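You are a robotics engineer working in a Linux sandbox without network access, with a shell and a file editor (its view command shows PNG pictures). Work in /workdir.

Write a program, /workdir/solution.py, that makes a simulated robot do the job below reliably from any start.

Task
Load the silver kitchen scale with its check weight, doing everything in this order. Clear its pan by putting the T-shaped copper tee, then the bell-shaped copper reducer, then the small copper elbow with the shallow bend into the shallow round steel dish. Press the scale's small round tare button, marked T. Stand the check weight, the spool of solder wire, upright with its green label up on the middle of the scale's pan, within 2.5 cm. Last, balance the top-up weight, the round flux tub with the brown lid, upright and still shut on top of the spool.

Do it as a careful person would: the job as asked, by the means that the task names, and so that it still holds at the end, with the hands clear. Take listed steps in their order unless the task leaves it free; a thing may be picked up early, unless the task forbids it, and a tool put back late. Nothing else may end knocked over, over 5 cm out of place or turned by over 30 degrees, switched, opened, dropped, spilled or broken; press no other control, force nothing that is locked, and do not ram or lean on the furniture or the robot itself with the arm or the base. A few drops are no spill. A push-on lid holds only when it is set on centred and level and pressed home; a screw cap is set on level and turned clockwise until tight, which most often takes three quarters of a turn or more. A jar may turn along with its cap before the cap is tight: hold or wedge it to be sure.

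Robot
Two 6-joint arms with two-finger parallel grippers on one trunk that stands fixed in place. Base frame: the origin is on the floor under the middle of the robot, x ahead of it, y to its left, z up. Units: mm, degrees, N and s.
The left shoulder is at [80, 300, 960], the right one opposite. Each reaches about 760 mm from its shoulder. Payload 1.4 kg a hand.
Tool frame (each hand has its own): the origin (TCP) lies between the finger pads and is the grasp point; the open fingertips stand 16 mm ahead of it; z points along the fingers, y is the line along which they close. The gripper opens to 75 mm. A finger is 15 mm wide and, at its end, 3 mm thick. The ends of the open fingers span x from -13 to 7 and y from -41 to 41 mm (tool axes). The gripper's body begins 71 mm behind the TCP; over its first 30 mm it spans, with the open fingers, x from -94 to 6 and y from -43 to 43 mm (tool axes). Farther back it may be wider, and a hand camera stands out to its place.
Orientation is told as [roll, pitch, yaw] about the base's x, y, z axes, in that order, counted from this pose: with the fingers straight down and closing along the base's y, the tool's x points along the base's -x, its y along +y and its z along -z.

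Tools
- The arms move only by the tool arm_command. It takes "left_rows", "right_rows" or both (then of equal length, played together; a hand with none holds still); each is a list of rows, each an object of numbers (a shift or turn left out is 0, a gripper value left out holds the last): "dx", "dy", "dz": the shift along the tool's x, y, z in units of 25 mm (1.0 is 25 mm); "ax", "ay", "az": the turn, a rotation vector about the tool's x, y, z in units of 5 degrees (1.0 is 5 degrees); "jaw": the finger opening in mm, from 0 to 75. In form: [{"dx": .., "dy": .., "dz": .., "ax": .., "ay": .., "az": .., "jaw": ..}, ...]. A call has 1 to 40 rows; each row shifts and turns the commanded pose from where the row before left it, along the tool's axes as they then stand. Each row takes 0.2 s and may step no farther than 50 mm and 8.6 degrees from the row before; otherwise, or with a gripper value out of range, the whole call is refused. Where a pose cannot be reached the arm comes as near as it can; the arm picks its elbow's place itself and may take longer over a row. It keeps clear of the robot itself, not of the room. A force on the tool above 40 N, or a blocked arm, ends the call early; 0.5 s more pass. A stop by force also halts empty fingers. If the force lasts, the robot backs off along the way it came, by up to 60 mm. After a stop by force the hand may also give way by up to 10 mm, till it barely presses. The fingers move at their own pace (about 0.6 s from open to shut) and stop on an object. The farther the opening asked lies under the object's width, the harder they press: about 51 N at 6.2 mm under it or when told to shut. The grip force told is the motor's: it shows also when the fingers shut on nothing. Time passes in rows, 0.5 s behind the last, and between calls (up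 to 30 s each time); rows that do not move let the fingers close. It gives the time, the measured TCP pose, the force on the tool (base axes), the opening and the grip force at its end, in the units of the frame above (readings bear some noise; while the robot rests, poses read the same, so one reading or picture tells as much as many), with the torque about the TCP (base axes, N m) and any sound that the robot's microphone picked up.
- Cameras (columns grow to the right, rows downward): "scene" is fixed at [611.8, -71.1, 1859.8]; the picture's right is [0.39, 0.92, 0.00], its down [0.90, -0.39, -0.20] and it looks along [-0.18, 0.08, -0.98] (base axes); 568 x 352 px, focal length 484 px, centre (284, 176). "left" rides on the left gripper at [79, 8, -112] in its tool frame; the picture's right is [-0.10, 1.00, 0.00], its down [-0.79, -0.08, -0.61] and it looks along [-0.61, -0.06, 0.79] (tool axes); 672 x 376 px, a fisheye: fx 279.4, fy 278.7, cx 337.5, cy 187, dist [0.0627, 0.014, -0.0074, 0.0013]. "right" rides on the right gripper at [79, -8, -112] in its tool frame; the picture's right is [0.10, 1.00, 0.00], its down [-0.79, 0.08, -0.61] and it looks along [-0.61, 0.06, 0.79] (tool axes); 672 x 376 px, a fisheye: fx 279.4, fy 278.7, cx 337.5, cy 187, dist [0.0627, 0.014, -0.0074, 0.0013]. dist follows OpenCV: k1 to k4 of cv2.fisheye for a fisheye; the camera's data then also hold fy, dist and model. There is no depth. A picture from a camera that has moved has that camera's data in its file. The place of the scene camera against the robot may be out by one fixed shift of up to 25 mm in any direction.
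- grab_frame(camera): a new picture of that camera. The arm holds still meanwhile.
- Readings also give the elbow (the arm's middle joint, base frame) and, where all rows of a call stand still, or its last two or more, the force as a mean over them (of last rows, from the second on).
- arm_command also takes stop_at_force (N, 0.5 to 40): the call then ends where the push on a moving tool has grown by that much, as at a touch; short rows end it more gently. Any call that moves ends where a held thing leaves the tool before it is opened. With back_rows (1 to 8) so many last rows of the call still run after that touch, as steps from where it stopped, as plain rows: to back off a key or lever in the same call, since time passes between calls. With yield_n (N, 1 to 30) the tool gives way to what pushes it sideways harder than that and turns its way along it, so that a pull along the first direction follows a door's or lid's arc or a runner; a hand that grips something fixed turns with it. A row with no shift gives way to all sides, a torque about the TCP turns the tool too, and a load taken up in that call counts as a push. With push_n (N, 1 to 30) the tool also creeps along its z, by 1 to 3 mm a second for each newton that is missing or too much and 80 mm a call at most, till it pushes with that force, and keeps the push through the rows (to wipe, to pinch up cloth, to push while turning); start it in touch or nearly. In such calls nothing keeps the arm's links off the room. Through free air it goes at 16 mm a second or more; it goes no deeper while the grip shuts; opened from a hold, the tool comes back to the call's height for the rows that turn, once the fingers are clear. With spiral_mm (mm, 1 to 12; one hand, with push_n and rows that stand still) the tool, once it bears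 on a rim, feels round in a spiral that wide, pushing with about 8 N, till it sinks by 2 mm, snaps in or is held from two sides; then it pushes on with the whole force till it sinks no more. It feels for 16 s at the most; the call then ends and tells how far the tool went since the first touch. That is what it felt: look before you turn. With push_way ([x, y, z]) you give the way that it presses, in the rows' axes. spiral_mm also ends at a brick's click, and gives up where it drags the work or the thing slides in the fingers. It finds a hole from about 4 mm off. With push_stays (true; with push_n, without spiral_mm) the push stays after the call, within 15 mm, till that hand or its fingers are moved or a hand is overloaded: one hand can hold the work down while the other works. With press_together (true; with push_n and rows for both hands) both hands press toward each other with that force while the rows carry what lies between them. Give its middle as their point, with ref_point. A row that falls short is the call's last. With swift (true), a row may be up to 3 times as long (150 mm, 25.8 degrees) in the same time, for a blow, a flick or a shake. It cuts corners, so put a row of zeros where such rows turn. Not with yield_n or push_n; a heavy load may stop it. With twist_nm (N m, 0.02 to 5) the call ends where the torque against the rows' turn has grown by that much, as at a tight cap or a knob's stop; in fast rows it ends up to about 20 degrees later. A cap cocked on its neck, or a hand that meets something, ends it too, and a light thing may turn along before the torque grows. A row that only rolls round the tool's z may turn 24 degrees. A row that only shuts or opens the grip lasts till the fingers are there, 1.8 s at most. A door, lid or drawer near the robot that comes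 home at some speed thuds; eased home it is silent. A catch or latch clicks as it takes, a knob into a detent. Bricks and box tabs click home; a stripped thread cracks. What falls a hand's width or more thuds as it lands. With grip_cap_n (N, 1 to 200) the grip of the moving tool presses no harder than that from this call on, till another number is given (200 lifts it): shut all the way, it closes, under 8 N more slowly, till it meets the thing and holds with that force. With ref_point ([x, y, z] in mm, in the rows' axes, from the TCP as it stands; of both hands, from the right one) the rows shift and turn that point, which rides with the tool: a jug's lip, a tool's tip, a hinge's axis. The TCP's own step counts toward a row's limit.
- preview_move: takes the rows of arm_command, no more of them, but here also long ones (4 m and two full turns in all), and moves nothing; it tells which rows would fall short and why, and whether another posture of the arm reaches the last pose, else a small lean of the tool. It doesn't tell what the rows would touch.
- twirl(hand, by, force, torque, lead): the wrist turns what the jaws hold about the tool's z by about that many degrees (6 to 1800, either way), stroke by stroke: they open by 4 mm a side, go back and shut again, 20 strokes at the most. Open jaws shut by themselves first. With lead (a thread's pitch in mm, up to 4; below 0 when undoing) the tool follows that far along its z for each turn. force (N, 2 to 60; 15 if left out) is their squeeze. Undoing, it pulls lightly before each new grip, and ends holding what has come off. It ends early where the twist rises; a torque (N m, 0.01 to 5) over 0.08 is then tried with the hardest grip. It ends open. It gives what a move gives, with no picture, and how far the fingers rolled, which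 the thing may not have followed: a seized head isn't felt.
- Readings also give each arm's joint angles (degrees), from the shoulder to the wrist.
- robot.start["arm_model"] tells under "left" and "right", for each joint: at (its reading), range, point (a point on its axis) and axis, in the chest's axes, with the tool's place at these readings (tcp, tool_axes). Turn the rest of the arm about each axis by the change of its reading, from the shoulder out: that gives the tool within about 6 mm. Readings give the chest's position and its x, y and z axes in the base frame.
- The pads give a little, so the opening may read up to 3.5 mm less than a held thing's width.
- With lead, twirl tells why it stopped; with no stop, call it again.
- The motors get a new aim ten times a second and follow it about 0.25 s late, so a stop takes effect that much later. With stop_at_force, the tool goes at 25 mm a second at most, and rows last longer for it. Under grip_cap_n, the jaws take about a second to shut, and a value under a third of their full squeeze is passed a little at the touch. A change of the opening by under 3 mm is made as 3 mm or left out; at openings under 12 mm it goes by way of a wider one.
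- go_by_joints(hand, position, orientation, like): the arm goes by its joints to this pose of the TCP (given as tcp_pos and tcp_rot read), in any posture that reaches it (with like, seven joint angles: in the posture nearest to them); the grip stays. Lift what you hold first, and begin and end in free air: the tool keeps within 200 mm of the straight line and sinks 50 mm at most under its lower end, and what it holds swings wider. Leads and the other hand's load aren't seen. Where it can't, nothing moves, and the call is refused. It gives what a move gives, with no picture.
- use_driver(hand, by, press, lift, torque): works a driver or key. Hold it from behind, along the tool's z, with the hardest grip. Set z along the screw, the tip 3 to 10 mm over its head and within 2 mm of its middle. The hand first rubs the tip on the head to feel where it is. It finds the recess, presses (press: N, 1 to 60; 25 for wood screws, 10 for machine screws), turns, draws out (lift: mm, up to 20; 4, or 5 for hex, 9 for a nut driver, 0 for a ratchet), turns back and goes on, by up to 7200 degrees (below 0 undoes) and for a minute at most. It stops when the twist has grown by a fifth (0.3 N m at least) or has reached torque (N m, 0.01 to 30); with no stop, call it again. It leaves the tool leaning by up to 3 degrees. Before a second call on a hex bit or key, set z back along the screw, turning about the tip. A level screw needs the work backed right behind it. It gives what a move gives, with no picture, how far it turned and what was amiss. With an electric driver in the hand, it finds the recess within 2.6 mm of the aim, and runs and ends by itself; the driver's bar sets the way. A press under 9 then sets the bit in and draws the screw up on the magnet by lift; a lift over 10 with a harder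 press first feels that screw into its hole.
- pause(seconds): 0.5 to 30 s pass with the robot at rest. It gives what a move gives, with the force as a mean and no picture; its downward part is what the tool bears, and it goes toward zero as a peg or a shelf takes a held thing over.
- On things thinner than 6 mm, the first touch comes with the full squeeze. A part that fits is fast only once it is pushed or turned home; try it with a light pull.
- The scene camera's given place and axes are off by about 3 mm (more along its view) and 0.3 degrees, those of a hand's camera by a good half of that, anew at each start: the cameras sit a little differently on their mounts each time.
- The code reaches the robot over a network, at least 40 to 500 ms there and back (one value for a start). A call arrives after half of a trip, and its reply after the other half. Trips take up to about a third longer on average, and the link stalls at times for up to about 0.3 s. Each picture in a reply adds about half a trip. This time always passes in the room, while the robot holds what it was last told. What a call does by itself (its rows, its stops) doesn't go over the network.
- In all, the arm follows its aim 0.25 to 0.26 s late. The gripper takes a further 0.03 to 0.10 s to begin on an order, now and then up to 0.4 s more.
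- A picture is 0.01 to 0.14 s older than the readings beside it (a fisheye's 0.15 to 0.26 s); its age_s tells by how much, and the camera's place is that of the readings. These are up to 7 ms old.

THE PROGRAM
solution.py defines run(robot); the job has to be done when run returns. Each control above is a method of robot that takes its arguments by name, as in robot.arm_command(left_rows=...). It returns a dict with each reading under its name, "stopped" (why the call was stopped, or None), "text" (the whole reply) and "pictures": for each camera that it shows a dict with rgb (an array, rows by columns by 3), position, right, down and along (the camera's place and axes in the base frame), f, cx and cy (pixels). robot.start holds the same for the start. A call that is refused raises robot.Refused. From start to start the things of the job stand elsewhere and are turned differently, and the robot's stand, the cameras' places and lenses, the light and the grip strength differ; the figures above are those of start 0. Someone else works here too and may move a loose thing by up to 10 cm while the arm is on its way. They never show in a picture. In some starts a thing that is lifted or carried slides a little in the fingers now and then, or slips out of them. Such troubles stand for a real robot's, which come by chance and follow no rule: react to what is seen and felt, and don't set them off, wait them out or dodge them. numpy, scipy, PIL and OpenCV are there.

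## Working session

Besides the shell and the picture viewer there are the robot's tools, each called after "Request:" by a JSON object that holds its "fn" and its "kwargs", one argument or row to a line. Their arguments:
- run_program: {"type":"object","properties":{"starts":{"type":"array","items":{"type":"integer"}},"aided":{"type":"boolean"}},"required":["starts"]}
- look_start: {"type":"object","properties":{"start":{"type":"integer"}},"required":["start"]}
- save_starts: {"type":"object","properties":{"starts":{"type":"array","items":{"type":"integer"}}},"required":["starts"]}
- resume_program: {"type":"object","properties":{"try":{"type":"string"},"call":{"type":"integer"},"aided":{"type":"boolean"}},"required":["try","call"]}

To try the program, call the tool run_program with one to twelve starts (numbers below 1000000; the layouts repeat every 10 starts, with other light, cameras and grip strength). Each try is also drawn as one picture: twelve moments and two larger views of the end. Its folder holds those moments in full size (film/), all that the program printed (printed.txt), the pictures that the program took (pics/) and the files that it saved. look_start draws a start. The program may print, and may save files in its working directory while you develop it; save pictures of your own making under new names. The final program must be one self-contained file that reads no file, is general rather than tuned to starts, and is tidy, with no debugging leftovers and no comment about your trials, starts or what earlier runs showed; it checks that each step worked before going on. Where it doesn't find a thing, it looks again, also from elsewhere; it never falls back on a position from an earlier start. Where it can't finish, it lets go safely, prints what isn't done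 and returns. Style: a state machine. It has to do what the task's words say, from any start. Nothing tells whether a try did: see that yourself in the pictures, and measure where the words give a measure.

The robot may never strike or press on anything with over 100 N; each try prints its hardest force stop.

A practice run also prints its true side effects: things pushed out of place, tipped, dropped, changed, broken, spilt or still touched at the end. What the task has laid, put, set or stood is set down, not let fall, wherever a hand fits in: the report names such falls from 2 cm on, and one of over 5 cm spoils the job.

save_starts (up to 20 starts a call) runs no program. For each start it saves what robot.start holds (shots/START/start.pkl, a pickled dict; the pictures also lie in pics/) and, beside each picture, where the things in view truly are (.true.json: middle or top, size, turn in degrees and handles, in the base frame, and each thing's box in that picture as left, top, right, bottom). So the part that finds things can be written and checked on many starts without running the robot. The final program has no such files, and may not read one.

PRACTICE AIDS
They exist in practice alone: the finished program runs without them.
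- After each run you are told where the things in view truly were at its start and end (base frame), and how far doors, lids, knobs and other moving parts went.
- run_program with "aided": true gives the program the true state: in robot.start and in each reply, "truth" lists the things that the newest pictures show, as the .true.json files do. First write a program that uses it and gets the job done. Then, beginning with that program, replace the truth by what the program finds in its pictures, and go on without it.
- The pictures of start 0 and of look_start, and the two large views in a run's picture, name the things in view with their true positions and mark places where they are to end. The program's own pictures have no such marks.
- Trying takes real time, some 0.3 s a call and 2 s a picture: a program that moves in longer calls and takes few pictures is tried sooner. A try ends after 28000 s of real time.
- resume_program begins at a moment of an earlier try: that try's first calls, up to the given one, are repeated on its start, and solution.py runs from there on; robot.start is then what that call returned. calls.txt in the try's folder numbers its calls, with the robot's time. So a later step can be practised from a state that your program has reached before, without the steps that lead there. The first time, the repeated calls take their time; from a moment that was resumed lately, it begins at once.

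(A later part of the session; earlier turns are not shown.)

Request:
{"fn": "run_program", "kwargs": {
  "starts": [320,321,322,325,326,329]
}}

```text
start 320: the program ran to its end; ended at 287 s after 109 calls; force stops 0; side effects: none; picture: runs/033_start320/film.png
truly, at the start (base frame, mm): copper tee middle [608.0, 67.0, 919.0], turned 90.0 degrees; steel parts dish middle [646.0, 214.0, 911.0], turned 170.0 degrees; copper reducer coupling middle [619.0, -33.0, 942.0], turned -18.0 degrees; shallow copper elbow middle [545.0, 75.0, 917.0], turned 90.0 degrees; kitchen scale tare button middle [474.0, -35.0, 909.0], slid to -0.0 (shut 0.0, open 2.0); solder wire spool middle [556.0, -214.0, 911.0], turned 90.0 degrees; kitchen scale pan top [578.0, 20.0, 908.0], turned -90.0 degrees; flux tub middle [460.0, 210.0, 908.0], turned 90.0 degrees; flux tub lid middle [460.0, 210.0, 924.0], turned 90.0 degrees; eighth bend of the thin copper strip middle [420.0, 541.0, 890.0], turned to -0.0 degrees (shut 0.0, open 70.0); seventh bend of the thin copper strip middle [457.0, 542.0, 890.0], turned to -0.0 degrees (shut 0.0, open 70.0); sixth bend of the thin copper strip middle [493.0, 542.0, 890.0], turned to -0.0 degrees (shut 0.0, open 70.0); fifth bend of the thin copper strip middle [529.0, 543.0, 890.0], turned to -0.0 degrees (shut 0.0, open 70.0); thin copper strip middle [565.0, 543.0, 890.0], turned 90.0 degrees; kitchen scale middle [560.0, 20.0, 899.0], turned -90.0 degrees; fourth bend of the thin copper strip middle [601.0, 544.0, 890.0], turned to -0.0 degrees (shut 0.0, open 70.0)
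truly, at the end (base frame, mm): copper tee middle [670.0, 276.0, 915.0], turned 89.0 degrees; steel parts dish middle [661.0, 235.0, 911.0], turned 170.0 degrees; copper reducer coupling middle [683.0, 211.0, 938.0], turned 6.0 degrees; shallow copper elbow middle [639.0, 232.0, 915.0], turned -7.0 degrees; kitchen scale tare button middle [474.0, -35.0, 909.0], slid to -0.0 (shut 0.0, open 2.0); solder wire spool middle [556.0, -214.0, 911.0], turned 90.0 degrees; kitchen scale pan top [578.0, 20.0, 908.0], turned -90.0 degrees; eighth bend of the thin copper strip middle [420.0, 541.0, 890.0], turned to -0.0 degrees (shut 0.0, open 70.0); flux tub lid middle [460.0, 210.0, 924.0], turned 90.0 degrees; third bend of the thin copper strip middle [637.0, 544.0, 890.0], turned to -0.0 degrees (shut 0.0, open 70.0); first bend of the large copper sheet middle [628.0, 600.0, 890.0], turned to -0.0 degrees (shut 0.0, open 45.0); second bend of the thin copper strip middle [673.0, 545.0, 890.0], turned to -0.0 degrees (shut 0.0, open 70.0); second bend of the large copper sheet middle [628.0, 657.0, 890.0], turned to -0.0 degrees (shut 0.0, open 45.0)
truly, parts that move: kitchen scale tare button slides from 0 (shut) to 2 (open) mm: -0 at the start, -0 to -0 on the way, -0 at the end; eighth bend of the thin copper strip turns from 0 (shut) to 70 (open) degrees: -0 at the start, -0 to -0 on the way, -0 at the end; seventh bend of the thin copper strip turns from 0 (shut) to 70 (open) degrees: -0 at the start, -0 to -0 on the way, -0 at the end; sixth bend of the thin copper strip turns from 0 (shut) to 70 (open) degrees: -0 at the start, -0 to -0 on the way, -0 at the end; fifth bend of the thin copper strip turns from 0 (shut) to 70 (open) degrees: -0 at the start, -0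 to -0 on the way, -0 at the end; fourth bend of the thin copper strip turns from 0 (shut) to 70 (open) degrees: -0 at the start, -0 to -0 on the way, -0 at the end; third bend of the thin copper strip turns from 0 (shut) to 70 (open) degrees: -0 at the start, -0 to -0 on the way, -0 at the end; first bend of the large copper sheet turns from 0 (shut) to 45 (open) degrees: -0 at the start, -0 to -0 on the way, -0 at the end
DROP tee [56. 98. 67.]
Trouble in carry (tee): test drop
Trouble in take (tee): the fingers shut to 0 mm instead of 38
DROP elbow [ 23. 120.  53.]
Trouble in carry (elbow): test drop
The job is done.

start 321: the program ran to its end; ended at 451 s after 103 calls; force stops 0; side effects: none; picture: runs/033_start321/film.png
truly, at the start (base frame, mm): copper tee middle [558.0, 117.0, 919.0], turned 90.0 degrees; steel parts dish middle [589.0, 258.0, 911.0], turned 81.0 degrees; copper reducer coupling middle [472.0, 39.0, 942.0], turned 70.0 degrees; shallow copper elbow middle [495.0, 125.0, 917.0], turned 90.0 degrees; kitchen scale tare button middle [424.0, 15.0, 909.0], slid to -0.0 (shut 0.0, open 2.0); solder wire spool middle [490.0, -142.0, 911.0], turned 90.0 degrees; kitchen scale pan top [528.0, 70.0, 908.0], turned -90.0 degrees; flux tub middle [410.0, 260.0, 908.0], turned 90.0 degrees; flux tub lid middle [410.0, 260.0, 924.0], turned 90.0 degrees; kitchen scale middle [510.0, 70.0, 899.0], turned -90.0 degrees; tape measure middle [660.0, -130.0, 923.0], turned 120.0 degrees; eighth bend of the thin copper strip middle [370.0, 591.0, 890.0], turned to -0.0 degrees (shut 0.0, open 70.0); seventh bend of the thin copper strip middle [407.0, 592.0, 890.0], turned to -0.0 degrees (shut 0.0, open 70.0); sixth bend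 of the thin copper strip middle [443.0, 592.0, 890.0], turned to -0.0 degrees (shut 0.0, open 70.0); fifth bend of the thin copper strip middle [479.0, 593.0, 890.0], turned to -0.0 degrees (shut 0.0, open 70.0); thin copper strip middle [515.0, 593.0, 890.0], turned 90.0 degrees
truly, at the end (base frame, mm): copper tee middle [610.0, 291.0, 916.0], turned 81.0 degrees; steel parts dish middle [600.0, 272.0, 911.0], turned 86.0 degrees; copper reducer coupling middle [584.0, 261.0, 924.0], turned -143.0 degrees; shallow copper elbow middle [581.0, 313.0, 916.0], turned 103.0 degrees; kitchen scale tare button middle [424.0, 15.0, 909.0], slid to -0.0 (shut 0.0, open 2.0); solder wire spool middle [490.0, -142.0, 911.0], turned 90.0 degrees; kitchen scale pan top [528.0, 70.0, 908.0], turned -90.0 degrees; flux tub middle [411.0, 271.0, 908.0], turned 91.0 degrees; eighth bend of the thin copper strip middle [370.0, 591.0, 890.0], turned to -0.0 degrees (shut 0.0, open 70.0); flux tub lid middle [411.0, 271.0, 924.0], turned 91.0 degrees; seventh bend of the thin copper strip middle [407.0, 592.0, 890.0], turned to -0.0 degrees (shut 0.0, open 70.0); sixth bend of the thin copper strip middle [443.0, 592.0, 890.0], turned to -0.0 degrees (shut 0.0, open 70.0); fifth bend of the thin copper strip middle [479.0, 593.0, 890.0], turned to -0.0 degrees (shut 0.0, open 70.0); thin copper strip middle [515.0, 593.0, 890.0], turned 90.0 degrees; first bend of the large copper sheet middle [578.0, 650.0, 890.0], turned to -0.0 degrees (shut 0.0, open 45.0); second bend of the large copper sheet middle [578.0, 707.0, 890.0], turned to -0.0 degrees (shut 0.0, open 45.0)
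truly, parts that move: kitchen scale tare button slides from 0 (shut) to 2 (open) mm: -0 at the start, -0 to -0 on the way, -0 at the end; eighth bend of the thin copper strip turns from 0 (shut) to 70 (open) degrees: -0 at the start, -0 to -0 on the way, -0 at the end; seventh bend of the thin copper strip turns from 0 (shut) to 70 (open) degrees: -0 at the start, -0 to -0 on the way, -0 at the end; sixth bend of the thin copper strip turns from 0 (shut) to 70 (open) degrees: -0 at the start, -0 to -0 on the way, -0 at the end; fifth bend of the thin copper strip turns from 0 (shut) to 70 (open) degrees: -0 at the start, -0 to -0 on the way, -0 at the end; fourth bend of the thin copper strip turns from 0 (shut) to 70 (open) degrees: -0 at the start, -0 to -0 on the way, -0 at the end; third bend of the thin copper strip turns from 0 (shut) to 70 (open) degrees: -0 at the start, -0 to -0 on the way, -0 at the end; first bend of the thin copper strip turns from 0 (shut) to 70 (open) degrees: -0 at the start, -0 to -0 on the way, -0 at the end
DROP reducer [ 37. 109.  94.]
Trouble in carry (reducer): test drop
DROP elbow [ 18. 123.  67.]
Trouble in carry (elbow): test drop
The job is done.

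start 322: the program ran to its end; ended at 328 s after 106 calls; force stops 0; side effects: none; picture: runs/033_start322/film.png
truly, at the start (base frame, mm): copper tee middle [558.0, 67.0, 919.0], turned 90.0 degrees; steel parts dish middle [544.0, 206.0, 911.0], turned 174.0 degrees; copper reducer coupling middle [467.0, -2.0, 942.0], turned 96.0 degrees; shallow copper elbow middle [495.0, 75.0, 917.0], turned 90.0 degrees; kitchen scale tare button middle [424.0, -35.0, 909.0], slid to -0.0 (shut 0.0, open 2.0); solder wire spool middle [520.0, -207.0, 911.0], turned 90.0 degrees; kitchen scale pan top [528.0, 20.0, 908.0], turned -90.0 degrees; flux tub middle [410.0, 210.0, 908.0], turned 90.0 degrees; flux tub lid middle [410.0, 210.0, 924.0], turned 90.0 degrees; eighth bend of the thin copper strip middle [370.0, 541.0, 890.0], turned to -0.0 degrees (shut 0.0, open 70.0); seventh bend of the thin copper strip middle [407.0, 542.0, 890.0], turned to -0.0 degrees (shut 0.0, open 70.0); sixth bend of the thin copper strip middle [443.0, 542.0, 890.0], turned to -0.0 degrees (shut 0.0, open 70.0); fifth bend of the thin copper strip middle [479.0, 543.0, 890.0], turned to -0.0 degrees (shut 0.0, open 70.0); thin copper strip middle [515.0, 543.0, 890.0], turned 90.0 degrees; fourth bend of the thin copper strip middle [551.0, 544.0, 890.0], turned to -0.0 degrees (shut 0.0, open 70.0); kitchen scale middle [510.0, 20.0, 899.0], turned -90.0 degrees
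truly, at the end (base frame, mm): copper tee middle [563.0, 257.0, 915.0], turned 106.0 degrees; steel parts dish middle [550.0, 226.0, 911.0], turned 175.0 degrees; copper reducer coupling middle [532.0, 198.0, 925.0], turned -118.0 degrees; shallow copper elbow middle [512.0, 239.0, 914.0], turned -37.0 degrees; kitchen scale tare button middle [424.0, -35.0, 909.0], slid to -0.0 (shut 0.0, open 2.0); solder wire spool middle [520.0, -207.0, 911.0], turned 90.0 degrees; kitchen scale pan top [528.0, 20.0, 908.0], turned -90.0 degrees; flux tub middle [410.0, 210.0, 908.0], turned 90.0 degrees; seventh bend of the thin copper strip middle [407.0, 542.0, 890.0], turned to -0.0 degrees (shut 0.0, open 70.0); sixth bend of the thin copper strip middle [443.0, 542.0, 890.0], turned to -0.0 degrees (shut 0.0, open 70.0); flux tub lid middle [410.0, 210.0, 924.0], turned 90.0 degrees; fifth bend of the thin copper strip middle [479.0, 543.0, 890.0], turned to -0.0 degrees (shut 0.0, open 70.0); thin copper strip middle [515.0, 543.0, 890.0], turned 90.0 degrees; fourth bend of the thin copper strip middle [551.0, 544.0, 890.0], turned to -0.0 degrees (shut 0.0, open 70.0); third bend of the thin copper strip middle [587.0, 544.0, 890.0], turned to -0.0 degrees (shut 0.0, open 70.0); first bend of the large copper sheet middle [578.0, 600.0, 890.0], turned to -0.0 degrees (shut 0.0, open 45.0)
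truly, parts that move: kitchen scale tare button slides from 0 (shut) to 2 (open) mm: -0 at the start, -0 to -0 on the way, -0 at the end; eighth bend of the thin copper strip turns from 0 (shut) to 70 (open) degrees: -0 at the start, -0 to -0 on the way, -0 at the end; seventh bend of the thin copper strip turns from 0 (shut) to 70 (open) degrees: -0 at the start, -0 to -0 on the way, -0 at the end; sixth bend of the thin copper strip turns from 0 (shut) to 70 (open) degrees: -0 at the start, -0 to -0 on the way, -0 at the end; fifth bend of the thin copper strip turns from 0 (shut) to 70 (open) degrees: -0 at the start, -0 to -0 on the way, -0 at the end; fourth bend of the thin copper strip turns from 0 (shut) to 70 (open) degrees: -0 at the start, -0 to -0 on the way, -0 at the end; third bend of the thin copper strip turns from 0 (shut) to 70 (open) degrees: -0 at the start, -0 to -0 on the way, -0 at the end; second bend of the thin copper strip turns from 0 (shut) to 70 (open) degrees: -0 at the start, -0 to -0 on the way, -0 at the end
DROP reducer [ 28. 109. 104.]
Trouble in carry (reducer): test drop
DROP elbow [ -9. 128.  68.]
Trouble in carry (elbow): test drop
The job is done.

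start 325: the program ran to its end; ended at 247 s after 102 calls; force stops 0; side effects: none; picture: runs/033_start325/film.png
truly, at the start (base frame, mm): copper tee middle [558.0, 67.0, 919.0], turned 90.0 degrees; steel parts dish middle [634.0, 220.0, 911.0], turned -103.0 degrees; copper reducer coupling middle [545.0, -4.0, 942.0], turned -142.0 degrees; shallow copper elbow middle [495.0, 75.0, 917.0], turned 90.0 degrees; kitchen scale tare button middle [424.0, -35.0, 909.0], slid to -0.0 (shut 0.0, open 2.0); solder wire spool middle [445.0, -201.0, 911.0], turned 90.0 degrees; kitchen scale pan top [528.0, 20.0, 908.0], turned -90.0 degrees; flux tub middle [410.0, 210.0, 908.0], turned 90.0 degrees; flux tub lid middle [410.0, 210.0, 924.0], turned 90.0 degrees; eighth bend of the thin copper strip middle [370.0, 541.0, 890.0], turned to -0.0 degrees (shut 0.0, open 70.0); seventh bend of the thin copper strip middle [407.0, 542.0, 890.0], turned to -0.0 degrees (shut 0.0, open 70.0); sixth bend of the thin copper strip middle [443.0, 542.0, 890.0], turned to -0.0 degrees (shut 0.0, open 70.0); fifth bend of the thin copper strip middle [479.0, 543.0, 890.0], turned to -0.0 degrees (shut 0.0, open 70.0); thin copper strip middle [515.0, 543.0, 890.0], turned 90.0 degrees; fourth bend of the thin copper strip middle [551.0, 544.0, 890.0], turned to -0.0 degrees (shut 0.0, open 70.0); kitchen scale middle [510.0, 20.0, 899.0], turned -90.0 degrees
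truly, at the end (base frame, mm): copper tee middle [660.0, 275.0, 924.0], turned 167.0 degrees; steel parts dish middle [644.0, 239.0, 911.0], turned -102.0 degrees; copper reducer coupling middle [662.0, 213.0, 938.0], turned -118.0 degrees; shallow copper elbow middle [630.0, 240.0, 913.0], turned 70.0 degrees; kitchen scale tare button middle [424.0, -35.0, 909.0], slid to -0.0 (shut 0.0, open 2.0); solder wire spool middle [445.0, -201.0, 911.0], turned 90.0 degrees; kitchen scale pan top [528.0, 20.0, 908.0], turned -90.0 degrees; eighth bend of the thin copper strip middle [370.0, 541.0, 890.0], turned to -0.0 degrees (shut 0.0, open 70.0); seventh bend of the thin copper strip middle [407.0, 542.0, 890.0], turned to -0.0 degrees (shut 0.0, open 70.0); sixth bend of the thin copper strip middle [443.0, 542.0, 890.0], turned to -0.0 degrees (shut 0.0, open 70.0); fifth bend of the thin copper strip middle [479.0, 543.0, 890.0], turned to -0.0 degrees (shut 0.0, open 70.0); flux tub lid middle [410.0, 210.0, 924.0], turned 90.0 degrees; thin copper strip middle [515.0, 543.0, 890.0], turned 90.0 degrees; fourth bend of the thin copper strip middle [551.0, 544.0, 890.0], turned to -0.0 degrees (shut 0.0, open 70.0); third bend of the thin copper strip middle [587.0, 544.0, 890.0], turned to -0.0 degrees (shut 0.0, open 70.0); first bend of the large copper sheet middle [578.0, 600.0, 890.0], turned to -0.0 degrees (shut 0.0, open 45.0)
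truly, parts that move: kitchen scale tare button slides from 0 (shut) to 2 (open) mm: -0 at the start, -0 to -0 on the way, -0 at the end; eighth bend of the thin copper strip turns from 0 (shut) to 70 (open) degrees: -0 at the start, -0 to -0 on the way, -0 at the end; seventh bend of the thin copper strip turns from 0 (shut) to 70 (open) degrees: -0 at the start, -0 to -0 on the way, -0 at the end; sixth bend of the thin copper strip turns from 0 (shut) to 70 (open) degrees: -0 at the start, -0 to -0 on the way, -0 at the end; fifth bend of the thin copper strip turns from 0 (shut) to 70 (open) degrees: -0 at the start, -0 to -0 on the way, -0 at the end; fourth bend of the thin copper strip turns from 0 (shut) to 70 (open) degrees: -0 at the start, -0 to -0 on the way, -0 at the end; third bend of the thin copper strip turns from 0 (shut) to 70 (open) degrees: -0 at the start, -0 to -0 on the way, -0 at the end; second bend of the thin copper strip turns from 0 (shut) to 70 (open) degrees: -0 at the start, -0 to -0 on the way, -0 at the end
DROP tee [ 86. 126.  73.]
Trouble in carry (tee): test drop
DROP elbow [ 43. 127.  53.]
Trouble in carry (elbow): test drop
The job is done.

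start 326: the program ran to its end; ended at 433 s after 98 calls; force stops 0; side effects: none; picture: runs/033_start326/film.png
truly, at the start (base frame, mm): copper tee middle [608.0, 17.0, 919.0], turned 90.0 degrees; steel parts dish middle [664.0, 170.0, 911.0], turned -123.0 degrees; copper reducer coupling middle [509.0, -55.0, 942.0], turned 103.0 degrees; shallow copper elbow middle [545.0, 25.0, 917.0], turned 90.0 degrees; kitchen scale tare button middle [474.0, -85.0, 909.0], slid to -0.0 (shut 0.0, open 2.0); solder wire spool middle [461.0, -267.0, 911.0], turned 90.0 degrees; kitchen scale pan top [578.0, -30.0, 908.0], turned -90.0 degrees; flux tub middle [460.0, 160.0, 908.0], turned 90.0 degrees; flux tub lid middle [460.0, 160.0, 924.0], turned 90.0 degrees; eighth bend of the thin copper strip middle [420.0, 491.0, 890.0], turned to -0.0 degrees (shut 0.0, open 70.0); seventh bend of the thin copper strip middle [457.0, 492.0, 890.0], turned to -0.0 degrees (shut 0.0, open 70.0); sixth bend of the thin copper strip middle [493.0, 492.0, 890.0], turned to -0.0 degrees (shut 0.0, open 70.0); fifth bend of the thin copper strip middle [529.0, 493.0, 890.0], turned to -0.0 degrees (shut 0.0, open 70.0); thin copper strip middle [565.0, 493.0, 890.0], turned 90.0 degrees; fourth bend of the thin copper strip middle [601.0, 494.0, 890.0], turned to -0.0 degrees (shut 0.0, open 70.0); kitchen scale middle [560.0, -30.0, 899.0], turned -90.0 degrees
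truly, at the end (base frame, mm): copper tee middle [685.0, 199.0, 915.0], turned 85.0 degrees; steel parts dish middle [664.0, 170.0, 911.0], turned -123.0 degrees; copper reducer coupling middle [635.0, 165.0, 926.0], turned 31.0 degrees; shallow copper elbow middle [698.0, 154.0, 914.0], turned 75.0 degrees; kitchen scale tare button middle [474.0, -85.0, 909.0], slid to -0.0 (shut 0.0, open 2.0); solder wire spool middle [461.0, -267.0, 911.0], turned 90.0 degrees; kitchen scale pan top [578.0, -30.0, 908.0], turned -90.0 degrees; flux tub middle [460.0, 160.0, 908.0], turned 90.0 degrees; fifth bend of the thin copper strip middle [529.0, 493.0, 890.0], turned to -0.0 degrees (shut 0.0, open 70.0); thin copper strip middle [565.0, 493.0, 890.0], turned 90.0 degrees; flux tub lid middle [460.0, 160.0, 924.0], turned 90.0 degrees; fourth bend of the thin copper strip middle [601.0, 494.0, 890.0], turned to -0.0 degrees (shut 0.0, open 70.0); third bend of the thin copper strip middle [637.0, 494.0, 890.0], turned to -0.0 degrees (shut 0.0, open 70.0); first bend of the large copper sheet middle [628.0, 550.0, 890.0], turned to -0.0 degrees (shut 0.0, open 45.0); second bend of the large copper sheet middle [628.0, 607.0, 890.0], turned to -0.0 degrees (shut 0.0, open 45.0); second bend of the thin copper strip middle [673.0, 495.0, 890.0], turned to -0.0 degrees (shut 0.0, open 70.0)
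truly, parts that move: kitchen scale tare button slides from 0 (shut) to 2 (open) mm: -0 at the start, -0 to -0 on the way, -0 at the end; eighth bend of the thin copper strip turns from 0 (shut) to 70 (open) degrees: -0 at the start, -0 to -0 on the way, -0 at the end; seventh bend of the thin copper strip turns from 0 (shut) to 70 (open) degrees: -0 at the start, -0 to -0 on the way, -0 at the end; sixth bend of the thin copper strip turns from 0 (shut) to 70 (open) degrees: -0 at the start, -0 to -0 on the way, -0 at the end; fifth bend of the thin copper strip turns from 0 (shut) to 70 (open) degrees: -0 at the start, -0 to -0 on the way, -0 at the end; fourth bend of the thin copper strip turns from 0 (shut) to 70 (open) degrees: -0 at the start, -0 to -0 on the way, -0 at the end; third bend of the thin copper strip turns from 0 (shut) to 70 (open) degrees: -0 at the start, -0 to -0 on the way, -0 at the end; second bend of the thin copper strip turns from 0 (shut) to 70 (open) degrees: -0 at the start, -0 to -0 on the way, -0 at the end
DROP reducer [ 52. 130. 103.]
Trouble in carry (reducer): test drop
Trouble in carry (reducer): stopped in row 13 (left hand): the held thing left the tool
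Trouble in take (elbow): the fingers shut to 11 mm instead of 21
DROP elbow [ 18. 103.  52.]
Trouble in carry (elbow): test drop
The job is done.

start 329: the program ran to its end; ended at 374 s after 148 calls; force stops 0; side effects: none; picture: runs/033_start329/film.png
truly, at the start (base frame, mm): copper tee middle [558.0, 67.0, 919.0], turned 90.0 degrees; steel parts dish middle [563.0, 235.0, 911.0], turned 67.0 degrees; copper reducer coupling middle [460.0, -34.0, 942.0], turned 44.0 degrees; shallow copper elbow middle [495.0, 75.0, 917.0], turned 90.0 degrees; kitchen scale tare button middle [424.0, -35.0, 909.0], slid to -0.0 (shut 0.0, open 2.0); solder wire spool middle [434.0, -247.0, 911.0], turned 90.0 degrees; kitchen scale pan top [528.0, 20.0, 908.0], turned -90.0 degrees; flux tub middle [410.0, 210.0, 908.0], turned 90.0 degrees; flux tub lid middle [410.0, 210.0, 924.0], turned 90.0 degrees; eighth bend of the thin copper strip middle [370.0, 541.0, 890.0], turned to -0.0 degrees (shut 0.0, open 70.0); seventh bend of the thin copper strip middle [407.0, 542.0, 890.0], turned to -0.0 degrees (shut 0.0, open 70.0); sixth bend of the thin copper strip middle [443.0, 542.0, 890.0], turned to -0.0 degrees (shut 0.0, open 70.0); fifth bend of the thin copper strip middle [479.0, 543.0, 890.0], turned to -0.0 degrees (shut 0.0, open 70.0); thin copper strip middle [515.0, 543.0, 890.0], turned 90.0 degrees; kitchen scale middle [510.0, 20.0, 899.0], turned -90.0 degrees; fourth bend of the thin copper strip middle [551.0, 544.0, 890.0], turned to -0.0 degrees (shut 0.0, open 70.0)
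truly, at the end (base frame, mm): copper tee middle [580.0, 295.0, 915.0], turned 88.0 degrees; steel parts dish middle [567.0, 262.0, 911.0], turned 68.0 degrees; copper reducer coupling middle [592.0, 241.0, 938.0], turned -40.0 degrees; shallow copper elbow middle [547.0, 252.0, 913.0], turned 55.0 degrees; kitchen scale tare button middle [421.0, -36.0, 909.0], slid to -0.0 (shut 0.0, open 2.0); solder wire spool middle [434.0, -247.0, 911.0], turned 90.0 degrees; kitchen scale pan top [529.0, 11.0, 908.0], turned -94.0 degrees; flux tub middle [410.0, 210.0, 908.0], turned 90.0 degrees; eighth bend of the thin copper strip middle [370.0, 541.0, 890.0], turned to -0.0 degrees (shut 0.0, open 70.0); seventh bend of the thin copper strip middle [407.0, 542.0, 890.0], turned to -0.0 degrees (shut 0.0, open 70.0); sixth bend of the thin copper strip middle [443.0, 542.0, 890.0], turned to -0.0 degrees (shut 0.0, open 70.0); flux tub lid middle [410.0, 210.0, 924.0], turned 90.0 degrees; third bend of the thin copper strip middle [587.0, 544.0, 890.0], turned to -0.0 degrees (shut 0.0, open 70.0); first bend of the large copper sheet middle [578.0, 600.0, 890.0], turned to -0.0 degrees (shut 0.0, open 45.0); second bend of the thin copper strip middle [623.0, 545.0, 890.0], turned to -0.0 degrees (shut 0.0, open 70.0); second bend of the large copper sheet middle [578.0, 657.0, 890.0], turned to -0.0 degrees (shut 0.0, open 45.0)
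truly, parts that move: kitchen scale tare button slides from 0 (shut) to 2 (open) mm: -0 at the start, -0 to -0 on the way, -0 at the end; eighth bend of the thin copper strip turns from 0 (shut) to 70 (open) degrees: -0 at the start, -0 to -0 on the way, -0 at the end; seventh bend of the thin copper strip turns from 0 (shut) to 70 (open) degrees: -0 at the start, -0 to -0 on the way, -0 at the end; sixth bend of the thin copper strip turns from 0 (shut) to 70 (open) degrees: -0 at the start, -0 to -0 on the way, -0 at the end; fifth bend of the thin copper strip turns from 0 (shut) to 70 (open) degrees: -0 at the start, -0 to -0 on the way, -0 at the end; fourth bend of the thin copper strip turns from 0 (shut) to 70 (open) degrees: -0 at the start, -0 to -0 on the way, -0 at the end; third bend of the thin copper strip turns from 0 (shut) to 70 (open) degrees: -0 at the start, -0 to -0 on the way, -0 at the end; first bend of the large copper sheet turns from 0 (shut) to 45 (open) degrees: -0 at the start, -0 to -0 on the way, -0 at the end
Trouble in lift (tee): stopped in row 8 (left hand): the held thing left the tool
DROP tee [42. 91. 59.]
Trouble in carry (tee): test drop
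Trouble in take (tee): the fingers shut to 0 mm instead of 38
Trouble in take (tee): the fingers shut to 0 mm instead of 38
Trouble in take (tee): the fingers shut to 0 mm instead of 38
DROP reducer [ 32. 155.  95.]
Trouble in carry (reducer): test drop
The job is done.
```

```bash
cd /workdir && cat build.sh && wc -l src/*.py && ls runs | tail -20
```

```text
#!/bin/bash
# usage: build.sh [experiment tail]  (dev build with logging)
cd /workdir; cat src/[a-z]_*.py "$@" tmp/logwrap.py > solution.py; python3 -m py_compile solution.py
  148 src/a_geom.py
  164 src/b_things.py
  121 src/c_fit.py
   70 src/d_hand.py
  198 src/e_scene.py
  263 src/f_arm.py
  221 src/g_plan.py
  377 src/h_job.py
 1562 total
030_start306
030_start307
031_start400
031_start401
031_start402
031_start403
031_start409
031_start419
032_start310
032_start311
032_start312
032_start313
032_start316
032_start317
033_start320
033_start321
033_start322
033_start325
033_start326
033_start329
```

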